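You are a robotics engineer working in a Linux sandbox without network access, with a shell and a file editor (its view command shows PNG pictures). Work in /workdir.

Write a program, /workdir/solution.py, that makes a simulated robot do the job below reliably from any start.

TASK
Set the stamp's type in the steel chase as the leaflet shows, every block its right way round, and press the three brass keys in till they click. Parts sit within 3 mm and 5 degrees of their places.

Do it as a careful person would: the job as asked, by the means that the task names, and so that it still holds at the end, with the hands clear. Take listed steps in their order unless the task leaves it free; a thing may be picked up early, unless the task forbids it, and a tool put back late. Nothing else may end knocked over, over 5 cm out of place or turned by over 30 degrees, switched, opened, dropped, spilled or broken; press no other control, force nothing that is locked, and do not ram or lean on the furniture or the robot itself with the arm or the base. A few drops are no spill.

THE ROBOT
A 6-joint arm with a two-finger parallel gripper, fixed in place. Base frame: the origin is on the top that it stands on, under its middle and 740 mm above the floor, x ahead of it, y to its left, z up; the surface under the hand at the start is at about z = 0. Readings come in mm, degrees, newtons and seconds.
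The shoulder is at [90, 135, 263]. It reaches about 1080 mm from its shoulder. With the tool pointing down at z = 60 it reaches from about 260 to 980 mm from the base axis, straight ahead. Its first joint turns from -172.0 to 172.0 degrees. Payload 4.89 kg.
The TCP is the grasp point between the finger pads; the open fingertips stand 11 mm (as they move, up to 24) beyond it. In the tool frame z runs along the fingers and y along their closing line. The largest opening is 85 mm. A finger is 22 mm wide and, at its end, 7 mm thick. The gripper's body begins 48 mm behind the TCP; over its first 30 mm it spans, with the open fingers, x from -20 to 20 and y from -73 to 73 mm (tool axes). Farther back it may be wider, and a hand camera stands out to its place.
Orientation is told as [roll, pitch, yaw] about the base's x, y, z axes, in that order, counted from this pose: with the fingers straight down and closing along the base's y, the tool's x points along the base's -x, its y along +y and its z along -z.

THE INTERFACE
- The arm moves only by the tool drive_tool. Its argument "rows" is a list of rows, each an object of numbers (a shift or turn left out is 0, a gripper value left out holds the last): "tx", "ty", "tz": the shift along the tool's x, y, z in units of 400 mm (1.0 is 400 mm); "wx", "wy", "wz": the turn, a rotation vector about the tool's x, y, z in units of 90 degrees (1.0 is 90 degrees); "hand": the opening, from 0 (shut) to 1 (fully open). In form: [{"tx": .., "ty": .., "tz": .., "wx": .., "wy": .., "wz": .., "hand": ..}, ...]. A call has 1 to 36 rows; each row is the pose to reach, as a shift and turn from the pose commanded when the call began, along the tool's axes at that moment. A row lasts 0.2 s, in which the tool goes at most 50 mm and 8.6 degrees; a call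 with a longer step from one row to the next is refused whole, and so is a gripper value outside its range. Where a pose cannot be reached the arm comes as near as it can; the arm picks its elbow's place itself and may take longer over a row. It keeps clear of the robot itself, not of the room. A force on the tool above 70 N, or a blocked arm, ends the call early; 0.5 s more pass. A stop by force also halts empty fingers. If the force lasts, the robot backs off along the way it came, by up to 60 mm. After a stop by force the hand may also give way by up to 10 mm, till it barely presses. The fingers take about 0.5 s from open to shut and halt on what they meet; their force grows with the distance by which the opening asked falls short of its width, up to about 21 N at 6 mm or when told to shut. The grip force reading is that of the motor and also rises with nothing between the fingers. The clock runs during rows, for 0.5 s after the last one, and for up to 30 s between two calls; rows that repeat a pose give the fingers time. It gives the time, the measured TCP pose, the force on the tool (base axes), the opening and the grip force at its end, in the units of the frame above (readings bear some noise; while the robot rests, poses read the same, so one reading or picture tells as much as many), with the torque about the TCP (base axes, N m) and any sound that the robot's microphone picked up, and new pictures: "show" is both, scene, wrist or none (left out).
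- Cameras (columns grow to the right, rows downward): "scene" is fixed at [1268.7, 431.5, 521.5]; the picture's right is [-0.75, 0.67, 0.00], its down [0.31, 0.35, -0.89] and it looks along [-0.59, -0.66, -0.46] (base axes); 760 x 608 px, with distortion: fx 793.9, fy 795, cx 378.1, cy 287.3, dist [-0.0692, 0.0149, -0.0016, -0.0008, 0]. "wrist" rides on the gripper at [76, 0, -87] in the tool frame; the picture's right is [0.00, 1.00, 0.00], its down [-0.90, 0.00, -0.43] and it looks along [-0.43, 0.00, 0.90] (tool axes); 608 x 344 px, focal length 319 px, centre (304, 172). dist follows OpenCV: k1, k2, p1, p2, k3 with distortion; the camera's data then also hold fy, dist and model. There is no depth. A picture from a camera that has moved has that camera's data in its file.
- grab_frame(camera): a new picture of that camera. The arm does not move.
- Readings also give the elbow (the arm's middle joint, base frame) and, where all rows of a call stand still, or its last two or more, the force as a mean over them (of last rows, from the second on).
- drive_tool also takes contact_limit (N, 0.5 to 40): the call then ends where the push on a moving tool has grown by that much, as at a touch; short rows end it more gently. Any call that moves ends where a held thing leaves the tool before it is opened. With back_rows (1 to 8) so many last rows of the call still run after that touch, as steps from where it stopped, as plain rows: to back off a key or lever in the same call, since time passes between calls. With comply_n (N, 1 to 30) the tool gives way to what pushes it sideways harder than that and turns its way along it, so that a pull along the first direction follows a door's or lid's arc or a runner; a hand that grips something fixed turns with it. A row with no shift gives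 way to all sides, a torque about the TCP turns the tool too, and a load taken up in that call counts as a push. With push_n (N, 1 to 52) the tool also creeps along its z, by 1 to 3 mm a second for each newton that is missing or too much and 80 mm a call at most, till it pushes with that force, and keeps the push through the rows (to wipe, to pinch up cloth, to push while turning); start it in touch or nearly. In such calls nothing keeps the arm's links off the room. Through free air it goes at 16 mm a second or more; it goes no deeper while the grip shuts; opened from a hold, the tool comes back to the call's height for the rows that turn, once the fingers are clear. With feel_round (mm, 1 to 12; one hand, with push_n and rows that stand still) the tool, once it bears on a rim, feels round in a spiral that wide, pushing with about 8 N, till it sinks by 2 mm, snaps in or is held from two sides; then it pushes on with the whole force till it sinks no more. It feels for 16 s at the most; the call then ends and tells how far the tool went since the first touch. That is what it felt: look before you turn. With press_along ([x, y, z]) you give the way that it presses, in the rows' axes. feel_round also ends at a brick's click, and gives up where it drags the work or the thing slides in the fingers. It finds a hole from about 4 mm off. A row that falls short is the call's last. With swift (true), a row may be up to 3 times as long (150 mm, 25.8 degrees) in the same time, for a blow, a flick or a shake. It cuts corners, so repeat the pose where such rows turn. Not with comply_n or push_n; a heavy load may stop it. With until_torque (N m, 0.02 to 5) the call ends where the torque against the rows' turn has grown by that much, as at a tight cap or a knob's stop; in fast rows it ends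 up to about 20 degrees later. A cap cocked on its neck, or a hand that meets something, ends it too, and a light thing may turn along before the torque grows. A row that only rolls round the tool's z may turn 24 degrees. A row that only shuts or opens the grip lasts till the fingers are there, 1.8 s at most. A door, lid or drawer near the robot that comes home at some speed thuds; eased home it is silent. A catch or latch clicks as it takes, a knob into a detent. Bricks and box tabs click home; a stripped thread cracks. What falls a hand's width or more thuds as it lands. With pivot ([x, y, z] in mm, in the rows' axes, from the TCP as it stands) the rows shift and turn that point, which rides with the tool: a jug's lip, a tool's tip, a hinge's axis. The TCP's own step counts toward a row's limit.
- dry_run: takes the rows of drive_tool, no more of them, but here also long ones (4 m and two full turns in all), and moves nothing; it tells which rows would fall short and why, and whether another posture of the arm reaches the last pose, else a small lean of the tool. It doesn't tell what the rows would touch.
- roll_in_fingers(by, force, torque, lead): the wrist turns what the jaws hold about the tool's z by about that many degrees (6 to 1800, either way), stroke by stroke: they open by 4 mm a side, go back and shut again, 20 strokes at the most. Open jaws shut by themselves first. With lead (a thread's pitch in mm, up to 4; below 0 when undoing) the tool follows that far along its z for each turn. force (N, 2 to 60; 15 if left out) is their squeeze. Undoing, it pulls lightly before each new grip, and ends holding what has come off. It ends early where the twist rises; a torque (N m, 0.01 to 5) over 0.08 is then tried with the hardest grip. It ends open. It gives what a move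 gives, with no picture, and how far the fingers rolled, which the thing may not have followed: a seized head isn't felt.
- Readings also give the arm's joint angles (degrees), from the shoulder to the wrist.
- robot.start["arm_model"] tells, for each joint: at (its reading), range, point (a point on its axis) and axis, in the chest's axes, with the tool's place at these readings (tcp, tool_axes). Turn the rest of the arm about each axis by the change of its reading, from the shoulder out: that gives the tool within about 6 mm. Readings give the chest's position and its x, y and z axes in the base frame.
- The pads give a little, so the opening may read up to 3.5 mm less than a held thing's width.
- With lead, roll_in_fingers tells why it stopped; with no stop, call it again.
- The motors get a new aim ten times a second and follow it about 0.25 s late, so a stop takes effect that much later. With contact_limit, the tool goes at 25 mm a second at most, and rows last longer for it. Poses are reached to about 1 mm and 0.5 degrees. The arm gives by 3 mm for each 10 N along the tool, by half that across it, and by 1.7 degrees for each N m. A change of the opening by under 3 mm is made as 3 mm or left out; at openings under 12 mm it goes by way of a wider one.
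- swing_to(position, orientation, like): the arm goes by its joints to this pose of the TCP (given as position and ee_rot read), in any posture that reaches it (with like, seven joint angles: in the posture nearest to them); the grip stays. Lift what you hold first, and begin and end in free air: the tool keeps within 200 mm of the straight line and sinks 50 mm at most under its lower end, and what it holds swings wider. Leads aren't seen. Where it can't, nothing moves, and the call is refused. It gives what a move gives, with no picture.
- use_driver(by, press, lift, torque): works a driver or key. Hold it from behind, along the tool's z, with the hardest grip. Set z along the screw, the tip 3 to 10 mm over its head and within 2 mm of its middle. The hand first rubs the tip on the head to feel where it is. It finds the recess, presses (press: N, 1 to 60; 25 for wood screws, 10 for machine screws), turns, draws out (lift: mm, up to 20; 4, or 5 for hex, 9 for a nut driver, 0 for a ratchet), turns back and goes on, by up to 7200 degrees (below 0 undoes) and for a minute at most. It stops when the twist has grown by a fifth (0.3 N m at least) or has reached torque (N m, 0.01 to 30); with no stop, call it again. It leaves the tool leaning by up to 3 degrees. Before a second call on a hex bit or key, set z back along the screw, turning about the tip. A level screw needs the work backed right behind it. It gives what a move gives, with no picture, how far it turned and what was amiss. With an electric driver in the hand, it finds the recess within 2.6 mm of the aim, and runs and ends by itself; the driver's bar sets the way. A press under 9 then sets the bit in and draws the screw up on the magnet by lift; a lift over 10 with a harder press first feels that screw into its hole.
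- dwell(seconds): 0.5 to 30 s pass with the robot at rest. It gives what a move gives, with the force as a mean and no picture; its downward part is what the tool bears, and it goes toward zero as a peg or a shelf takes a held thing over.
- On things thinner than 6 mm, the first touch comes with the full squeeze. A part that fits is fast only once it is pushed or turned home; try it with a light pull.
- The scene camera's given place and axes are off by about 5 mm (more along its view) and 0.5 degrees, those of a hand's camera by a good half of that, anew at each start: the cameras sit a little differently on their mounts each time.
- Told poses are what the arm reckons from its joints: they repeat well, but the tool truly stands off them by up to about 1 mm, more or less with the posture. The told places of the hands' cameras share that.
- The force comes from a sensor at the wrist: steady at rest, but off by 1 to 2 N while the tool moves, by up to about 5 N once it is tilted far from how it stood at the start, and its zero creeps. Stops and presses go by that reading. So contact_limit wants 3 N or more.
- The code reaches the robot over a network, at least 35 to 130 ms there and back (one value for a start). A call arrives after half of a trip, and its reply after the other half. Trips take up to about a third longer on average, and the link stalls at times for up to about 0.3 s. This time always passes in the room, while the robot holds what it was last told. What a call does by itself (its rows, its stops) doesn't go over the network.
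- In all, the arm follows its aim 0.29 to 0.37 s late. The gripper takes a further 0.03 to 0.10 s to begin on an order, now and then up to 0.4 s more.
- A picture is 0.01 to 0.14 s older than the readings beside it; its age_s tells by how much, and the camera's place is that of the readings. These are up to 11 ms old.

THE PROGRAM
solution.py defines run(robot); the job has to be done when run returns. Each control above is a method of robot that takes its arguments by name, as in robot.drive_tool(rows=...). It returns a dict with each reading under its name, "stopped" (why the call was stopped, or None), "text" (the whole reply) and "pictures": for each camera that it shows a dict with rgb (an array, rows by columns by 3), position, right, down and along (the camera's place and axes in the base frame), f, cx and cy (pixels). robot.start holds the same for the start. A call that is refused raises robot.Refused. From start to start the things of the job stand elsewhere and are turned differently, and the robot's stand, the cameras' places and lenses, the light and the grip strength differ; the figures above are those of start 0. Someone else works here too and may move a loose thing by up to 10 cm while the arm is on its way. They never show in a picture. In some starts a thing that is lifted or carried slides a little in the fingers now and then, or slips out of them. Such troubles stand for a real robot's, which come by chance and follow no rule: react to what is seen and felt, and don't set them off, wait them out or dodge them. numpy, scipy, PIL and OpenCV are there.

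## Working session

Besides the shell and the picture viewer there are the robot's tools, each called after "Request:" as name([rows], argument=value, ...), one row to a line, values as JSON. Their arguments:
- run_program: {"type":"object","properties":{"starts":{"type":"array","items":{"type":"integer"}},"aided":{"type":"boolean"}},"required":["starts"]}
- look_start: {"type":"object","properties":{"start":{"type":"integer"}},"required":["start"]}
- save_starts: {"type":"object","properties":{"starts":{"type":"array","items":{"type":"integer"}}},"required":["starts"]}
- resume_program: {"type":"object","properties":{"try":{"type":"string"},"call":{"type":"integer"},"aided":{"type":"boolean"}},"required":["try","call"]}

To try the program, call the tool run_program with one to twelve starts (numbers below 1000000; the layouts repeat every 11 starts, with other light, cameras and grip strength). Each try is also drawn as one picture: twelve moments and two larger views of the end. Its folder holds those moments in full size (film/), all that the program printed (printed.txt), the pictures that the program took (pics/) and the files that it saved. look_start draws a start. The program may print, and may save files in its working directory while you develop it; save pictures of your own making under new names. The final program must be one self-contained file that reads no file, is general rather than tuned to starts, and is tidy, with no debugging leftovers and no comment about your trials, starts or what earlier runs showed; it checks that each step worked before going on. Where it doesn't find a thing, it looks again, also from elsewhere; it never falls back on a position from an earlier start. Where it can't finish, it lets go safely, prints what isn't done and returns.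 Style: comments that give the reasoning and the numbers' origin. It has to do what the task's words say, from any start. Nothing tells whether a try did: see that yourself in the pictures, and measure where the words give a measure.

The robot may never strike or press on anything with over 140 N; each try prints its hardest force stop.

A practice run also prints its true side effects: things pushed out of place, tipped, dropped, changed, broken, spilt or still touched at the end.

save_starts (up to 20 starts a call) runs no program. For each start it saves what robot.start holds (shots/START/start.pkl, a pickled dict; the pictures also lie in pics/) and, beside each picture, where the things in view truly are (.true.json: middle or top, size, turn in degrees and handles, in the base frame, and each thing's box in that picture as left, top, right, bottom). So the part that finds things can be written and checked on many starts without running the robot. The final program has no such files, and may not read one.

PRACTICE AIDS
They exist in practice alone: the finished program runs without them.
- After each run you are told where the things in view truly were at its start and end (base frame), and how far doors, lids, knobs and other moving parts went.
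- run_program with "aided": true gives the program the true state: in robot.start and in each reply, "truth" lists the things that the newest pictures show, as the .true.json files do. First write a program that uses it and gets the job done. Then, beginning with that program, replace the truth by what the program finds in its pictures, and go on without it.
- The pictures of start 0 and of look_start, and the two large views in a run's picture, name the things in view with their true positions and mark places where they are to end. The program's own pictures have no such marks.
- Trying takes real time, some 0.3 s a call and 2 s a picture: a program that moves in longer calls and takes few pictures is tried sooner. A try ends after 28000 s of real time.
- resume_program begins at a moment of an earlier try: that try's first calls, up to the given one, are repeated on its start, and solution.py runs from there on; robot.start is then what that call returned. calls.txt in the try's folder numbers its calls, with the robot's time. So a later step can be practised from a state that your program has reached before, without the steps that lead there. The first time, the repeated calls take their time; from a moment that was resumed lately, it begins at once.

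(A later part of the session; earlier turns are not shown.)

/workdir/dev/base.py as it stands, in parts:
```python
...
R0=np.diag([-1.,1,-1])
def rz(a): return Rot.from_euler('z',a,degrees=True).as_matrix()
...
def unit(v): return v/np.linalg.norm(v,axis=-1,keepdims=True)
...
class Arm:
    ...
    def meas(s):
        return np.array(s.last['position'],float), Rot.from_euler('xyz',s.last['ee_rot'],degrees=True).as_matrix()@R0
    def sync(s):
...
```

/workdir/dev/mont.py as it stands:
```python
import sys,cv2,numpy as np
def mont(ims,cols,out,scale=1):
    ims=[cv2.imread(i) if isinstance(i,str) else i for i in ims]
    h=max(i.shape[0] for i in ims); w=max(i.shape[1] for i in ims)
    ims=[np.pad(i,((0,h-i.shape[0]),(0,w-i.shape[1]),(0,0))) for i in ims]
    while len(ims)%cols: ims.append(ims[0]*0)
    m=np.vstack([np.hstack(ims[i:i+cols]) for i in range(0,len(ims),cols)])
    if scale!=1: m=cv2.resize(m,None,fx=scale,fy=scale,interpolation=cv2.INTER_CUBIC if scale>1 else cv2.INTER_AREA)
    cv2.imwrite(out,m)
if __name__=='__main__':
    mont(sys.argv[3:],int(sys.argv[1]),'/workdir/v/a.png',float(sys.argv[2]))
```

View /workdir/v/a.png

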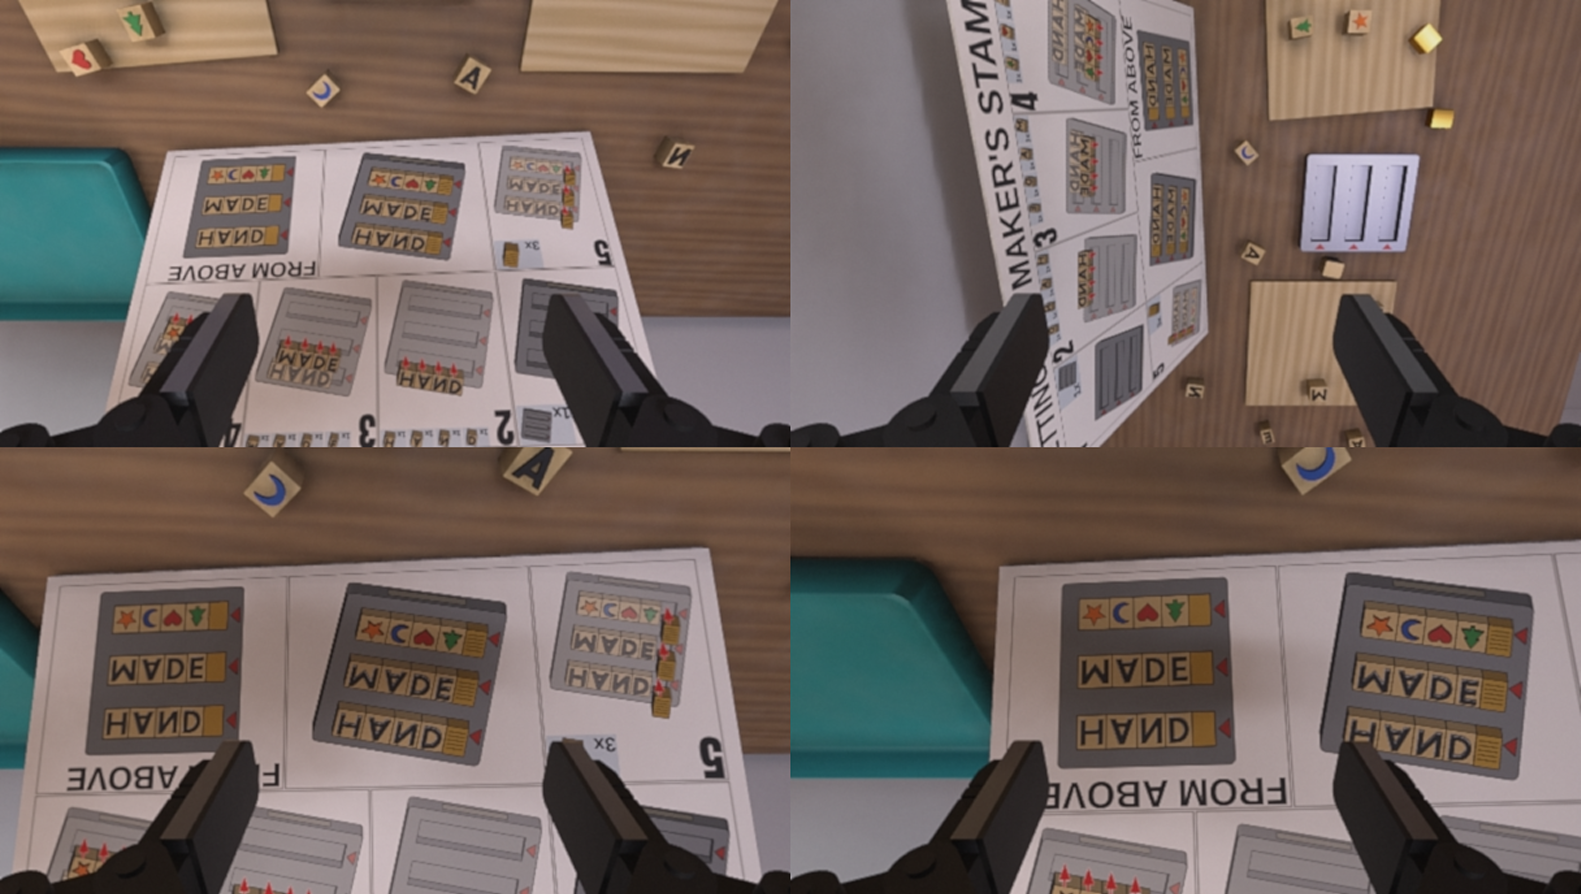

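View /workdir/v/b.png

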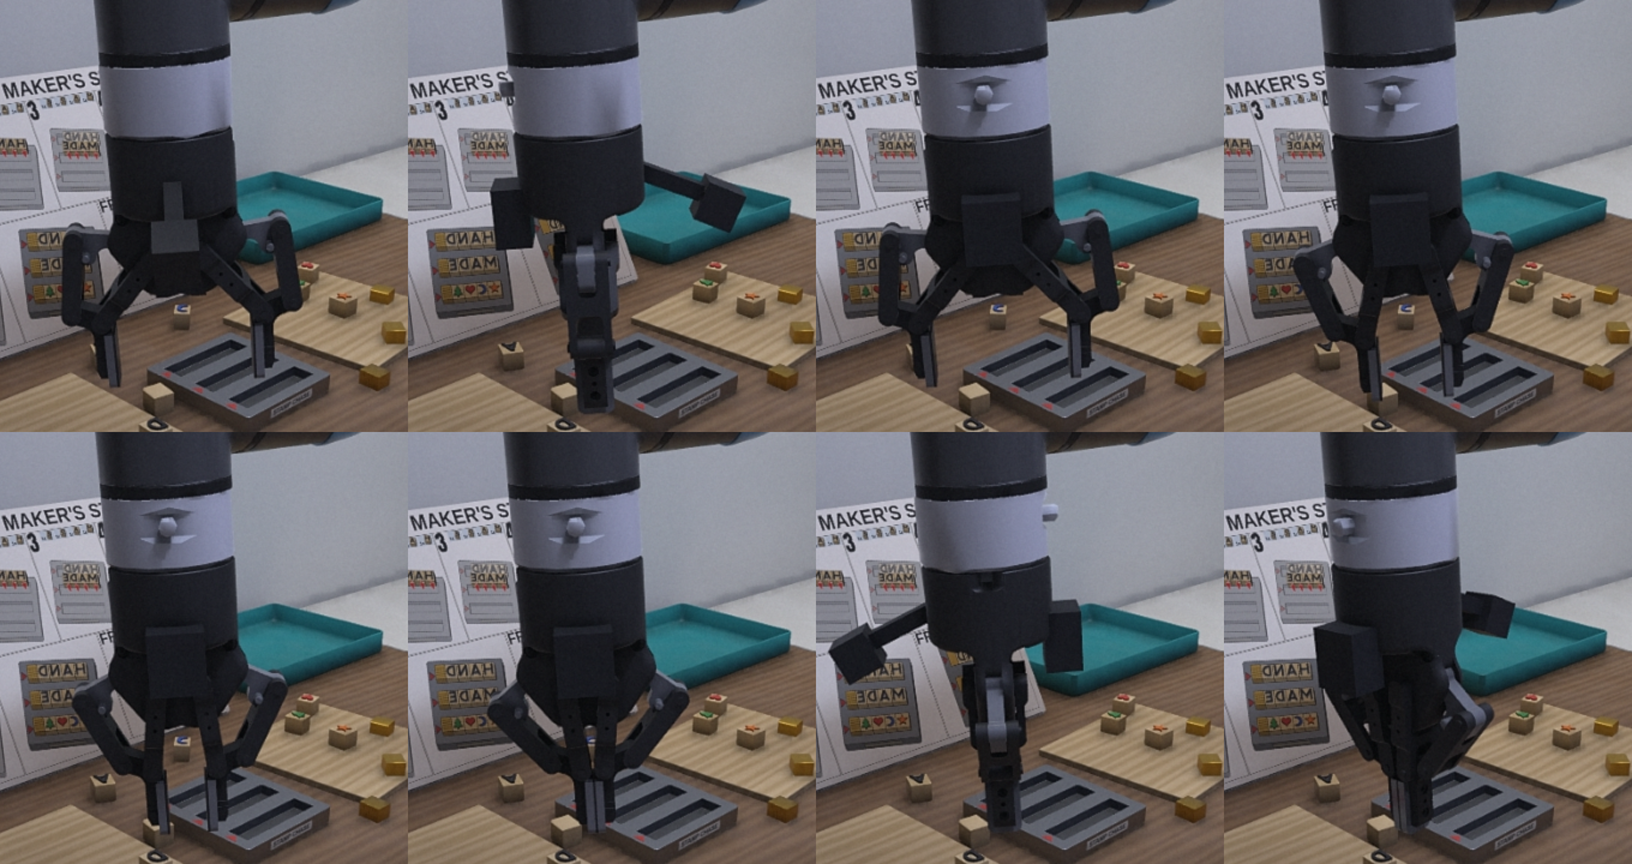

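```bash
cd /workdir; cat > dev/tools.py <<'EOF'
import sys,pickle; sys.path.insert(0,'/workdir/dev')
from mont import *
from base import *
def proj(c,P):
    q=(np.asarray(P,float)-c['position'])@np.array([c['right'],c['down'],c['along']]).T
    x,y=q[...,0]/q[...,2],q[...,1]/q[...,2]
    if 'dist' in c:
        k1,k2,p1,p2,k3=c['dist']; r=x*x+y*y; g=1+k1*r+k2*r*r
        x,y=x*g+2*p1*x*y+p2*(r+2*x*x),y*g+p1*(r+2*y*y)+2*p2*x*y
    return np.stack([x*c['f']+c['cx'],y*c.get('fy',c['f'])+c['cy']],-1)
def rect(c,o,ex,ey,xr,yr,res,grid=10,gain=1):
    xs=np.arange(xr[0],xr[1],res); ys=np.arange(yr[0],yr[1],res)
    P=o+xs[None,:,None]*ex+ys[:,None,None]*ey
    uv=proj(c,P).astype(np.float32)
    im=cv2.remap(np.ascontiguousarray(c['rgb'][...,::-1]),uv[...,0],uv[...,1],cv2.INTER_CUBIC)
    if gain!=1: im=(255*(im/255.)**(1/gain)).astype(np.uint8)
    if grid:
        ov=im.copy()
        for x in range(-1000,1000,grid):
            if xr[0]<=x<xr[1]:
                i=int(round((x-xr[0])/res)); ov[:,i]=(0,255,255) if x%(5*grid) else (0,0,255)
                if x%(5*grid)==0: cv2.putText(im,str(x),(i+2,12),0,.45,(0,255,0),1)
            if yr[0]<=x<yr[1]:
                i=int(round((x-yr[0])/res)); ov[i]=(0,255,255) if x%(5*grid) else (0,0,255)
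                if x%(5*grid)==0: cv2.putText(im,str(x),(2,i-2),0,.45,(0,255,0),1)
        im=cv2.addWeighted(im,.75,ov,.25,0)
    return im
def pose(l): return np.array(l['position']),Rot.from_euler('xyz',l['ee_rot'],degrees=True).as_matrix()@R0
EOF
python3 - <<'EOF'
import sys; sys.path.insert(0,'/workdir/dev')
from tools import *
L=pickle.load(open('runs/005_start5/log.pkl','rb'))
ims=[]
for i,ax in ((67,0),(68,1),(69,1),(71,1)):
    p,R=pose(L[i]); ims.append(rect(L[i]['pictures']['scene'],p,R[:,ax],R[:,2],(-80,110) if ax==0 else (-85,85),(-190,35),.4,gain=2))
mont(ims,4,'v/a.png')
EOF
```

```text
(no output)
```

View /workdir/v/a.png

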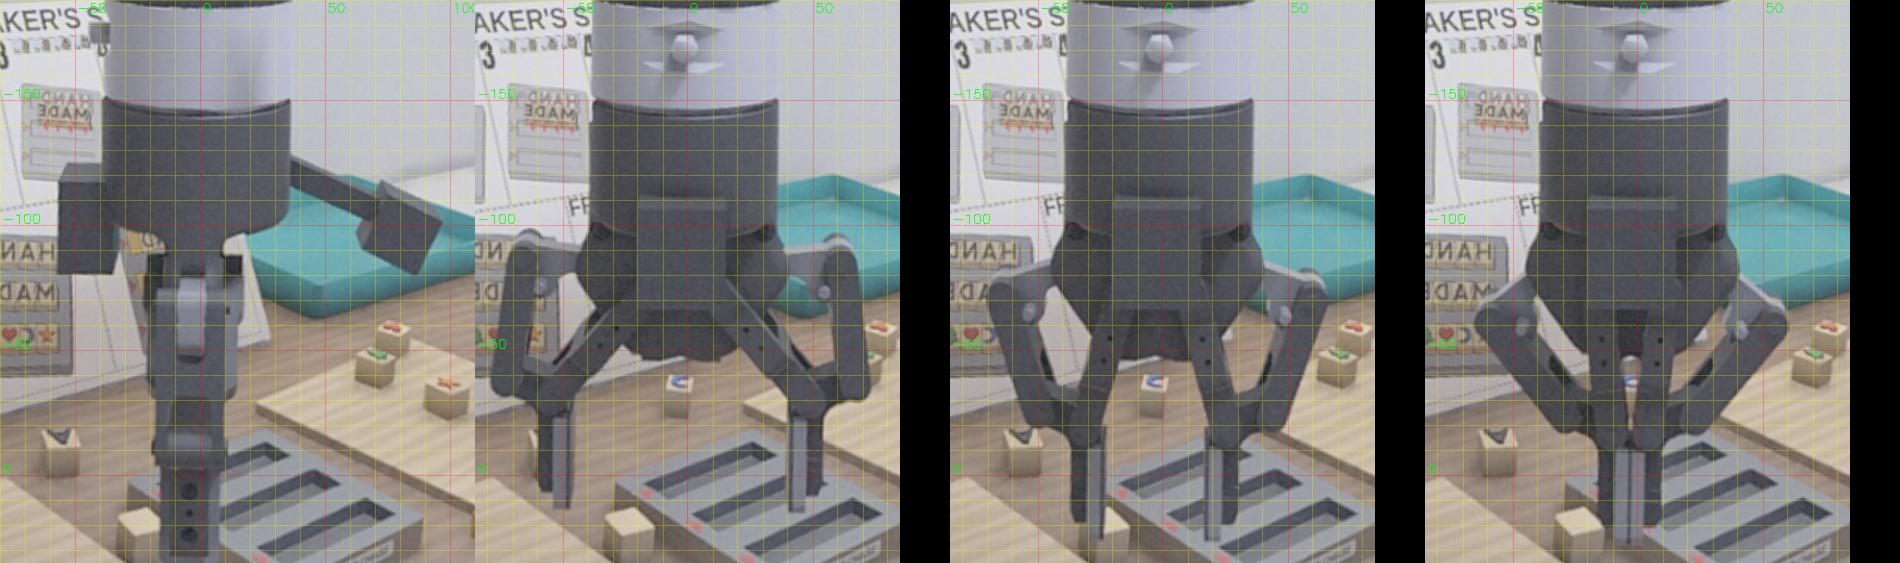

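```bash
cd /workdir
python3 - <<'EOF'
import sys; sys.path.insert(0,'/workdir/dev')
from tools import *
L=pickle.load(open('runs/005_start5/log.pkl','rb'))
ims=[]
for i in (4,6):
    ims.append(rect(L[i]['pictures']['wrist'],np.array([173,472,19.]),np.array([0,-1,0]),np.array([-1,0,0]),(-75,75),(-80,80),.2,gain=1))
mont(ims,2,'v/a.png')
ims=[]
seen=set()
for i,l in enumerate(L):
    if 'block' in l['tag'] and L[i+1]['tag']!=l['tag']:
        c=l['pictures']['wrist']
        t=min([t for t in l['truth'] if t['name']==l['tag']],key=lambda t:np.linalg.norm(proj(c,t['centre'])-[304,172]))
        R=rz(t['yaw']); ims.append(rect(c,np.r_[t['centre'][:2],t['foot_top_z'][1]],R[:,0],-R[:,1],(-20,20),(-20,20),.16,grid=0))
mont(ims,6,'v/b.png')
EOF
```

```text
(no output)
```

View /workdir/v/a.png

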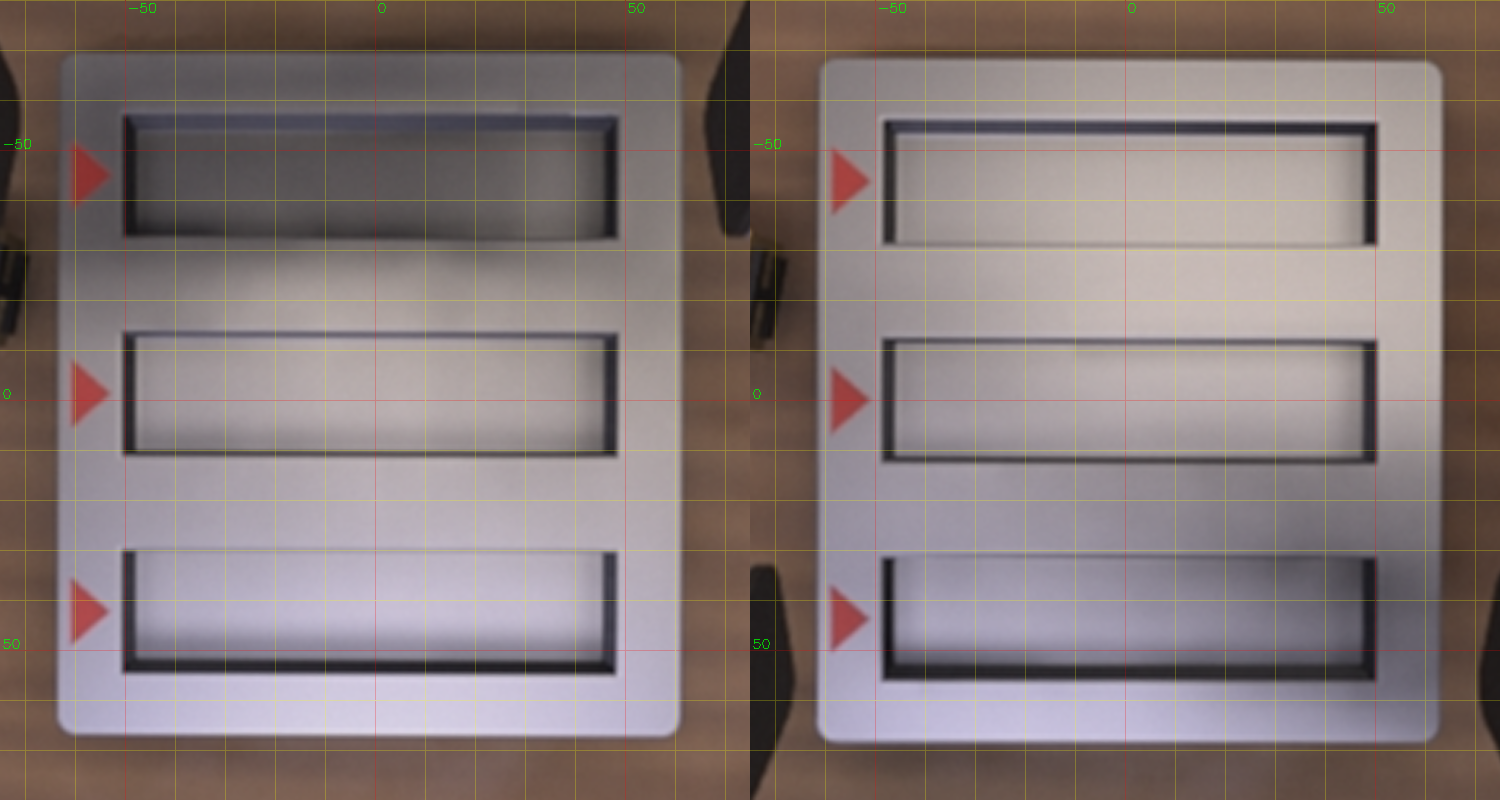

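View /workdir/v/b.png

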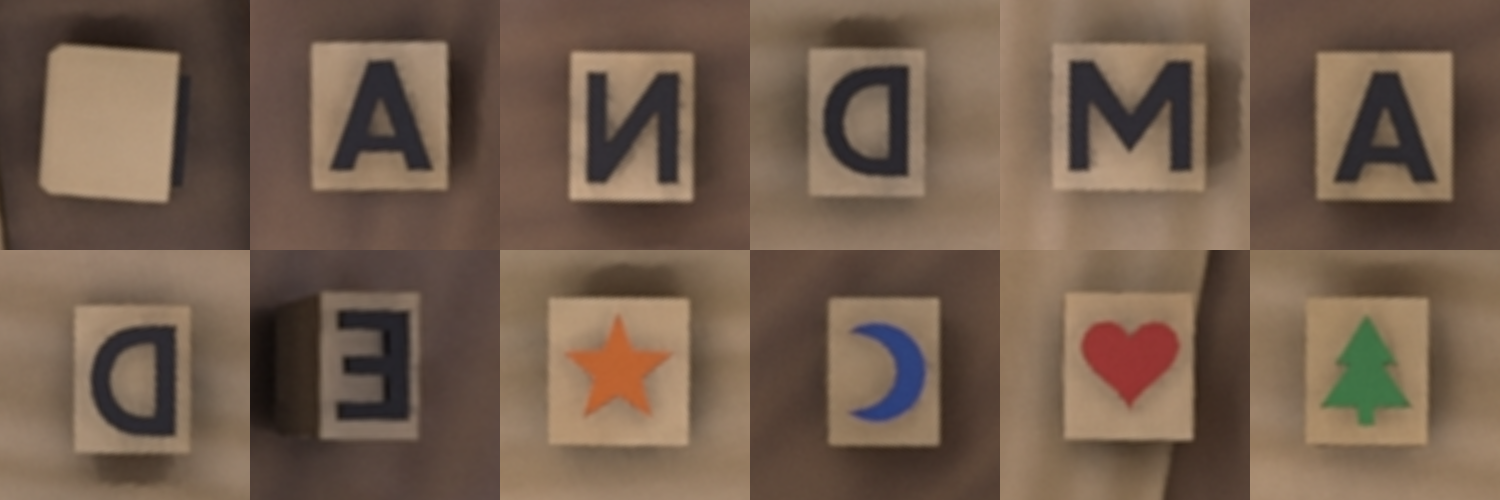

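```bash
cd /workdir; python3 - <<'EOF'
import sys; sys.path.insert(0,'/workdir/dev')
from tools import *
from scipy.optimize import least_squares
def tri(obs):
    r=least_squares(lambda P:np.concatenate([proj(c,P)-uv for c,uv in obs]),[500,0,100]); return r.x.round(1),np.abs(r.fun).max().round(1)
def onz(c,uv,z):
    r=least_squares(lambda P:proj(c,[P[0],P[1],z])-uv,c['position'][:2]+400*c['along'][:2]); return r.x.round(1)
S=lambda i:pickle.load(open(f'shots/{i}/start.pkl','rb'))['pictures']['scene']
L=pickle.load(open('runs/005_start5/log.pkl','rb'))
w=lambda i:L[i]['pictures']['wrist']
for i,uv in ((7,(168/1.3,151/1.3)),(7,(590/1.3,131/1.3)),(9,(48/1.3,577/1.3-344)),(9,(709/1.3,547/1.3-344)),(8,(1193/1.3-608,8/1.3)),(8,(1208/1.3-608,331/1.3))): print(i,onz(w(i),np.array(uv),0))
A,B=onz(w(9),np.array((48/1.3,577/1.3-344)),0),onz(w(9),np.array((709/1.3,547/1.3-344)),0)
e=unit(np.r_[B-A,0]); n=np.array([e[1],-e[0],0]); print(e,np.linalg.norm(B-A))
c=S(5)
def f(p):
    u=n*np.sin(p[0])+np.array([0,0,np.cos(p[0])]); a=np.r_[A,0]; b=np.r_[B,0]
    return np.concatenate([proj(c,P)+p[2:]-uv for P,uv in ((a,(415,266)),(b,(198,358)),(a+u*p[1],(350,87)),(b+u*p[1],(105,123)))])
r=least_squares(f,[.4,280,0,0]); print(np.degrees(r.x[0]),r.x[1:],r.fun.round(1))
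ims=[S(i)['rgb'][...,::-1] for i in (11,14,15,20)]
mont(ims,2,'v/a.png')
EOF
```

```text
7 [388.2 240.3]
7 [365.5 665.1]
9 [390.2 237.7]
9 [366.7 667.3]
8 [385.4 242.7]
8 [362.7 663.2]
[-0.05462039  0.99850719  0.        ] 430.24226896017547
27.87911172278846 [302.96492643   0.59398878  -2.44205428] [ 2.3 -2.  -2.1  2.7  0.1 -3.4 -0.2  2.6]
```

View /workdir/v/a.png

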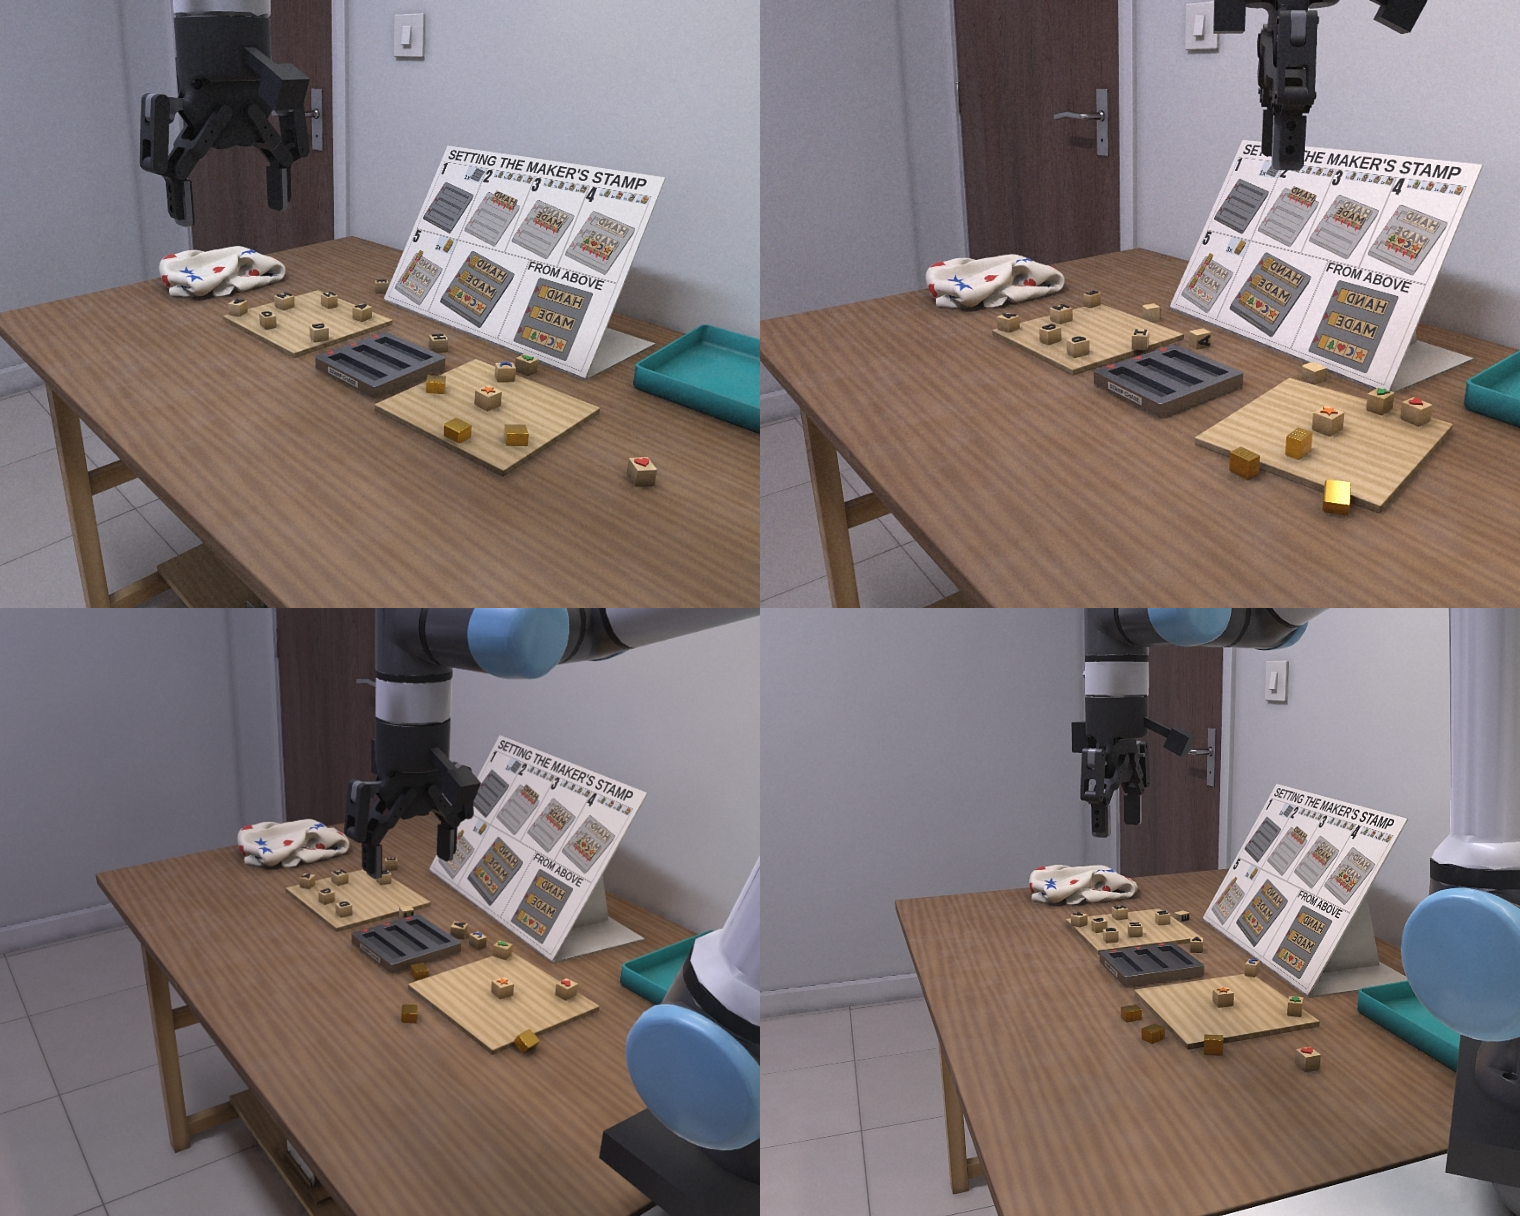

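```bash
cd /workdir; python3 - <<'EOF'
import sys; sys.path.insert(0,'/workdir/dev')
from tools import *
from scipy.optimize import least_squares
def tri(obs):
    r=least_squares(lambda P:np.concatenate([proj(c,P)-uv for c,uv in obs]),[100,0,100]); return r.x.round(1),np.abs(r.fun).max().round(1)
def onz(c,uv,z):
    r=least_squares(lambda P:proj(c,[P[0],P[1],z])-uv,c['position'][:2]+400*c['along'][:2]); return r.x.round(1)
S=lambda i:pickle.load(open(f'shots/{i}/start.pkl','rb'))['pictures']['scene']
print(tri([(S(1),(502,140)),(S(4),(333,163)),(S(2),(516,249)),(S(9),(401,153))]))
print(tri([(S(1),(670,170)),(S(4),(505,178)),(S(2),(625,247)),(S(9),(557,146))]))
print(tri([(S(1),(670,190)),(S(4),(504,191)),(S(2),(625,262)),(S(9),(556,166))]))
print(tri([(S(2),(433,238)),(S(9),(337,131)),(S(10),(377,195)),(S(3),(569,192))]))
print(tri([(S(1),(588,0)),(S(4),(380,0))]), tri([(S(2),(457,237)),(S(4),(382,137)),(S(10),(399,187))]))
L=pickle.load(open('runs/005_start5/log.pkl','rb'))
ims=[]
for i in (12,13,23,24,41,48,59,60):
    c=L[i]['pictures']['wrist']['rgb'][122:222,254:354].astype(np.float32)
    l=np.log(c+8); Y=l[...,1]-.5*(l[...,0]+l[...,2]); B=l[...,0]-l[...,2]
    g=lambda a:np.repeat(np.clip(a,0,255).astype(np.uint8)[...,None],3,2)
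    ims.append(np.vstack([c[...,::-1].astype(np.uint8),g(Y*700+100),g(B*200)]))
mont(ims,8,'v/a.png',2.2)
EOF
```

```text
(array([ 215.9, -190.4,  129.2]), np.float64(5.3))
(array([180. , 110.1, 115.3]), np.float64(12.6))
(array([178. , 112.8,  82.8]), np.float64(11.1))
(array([-119.5, -213.4,   93.8]), np.float64(10.6))
(array([  65.1, -130.5,  375.8]), np.float64(16.9)) (array([ -86.8, -168.1,  104.1]), np.float64(4.8))
```

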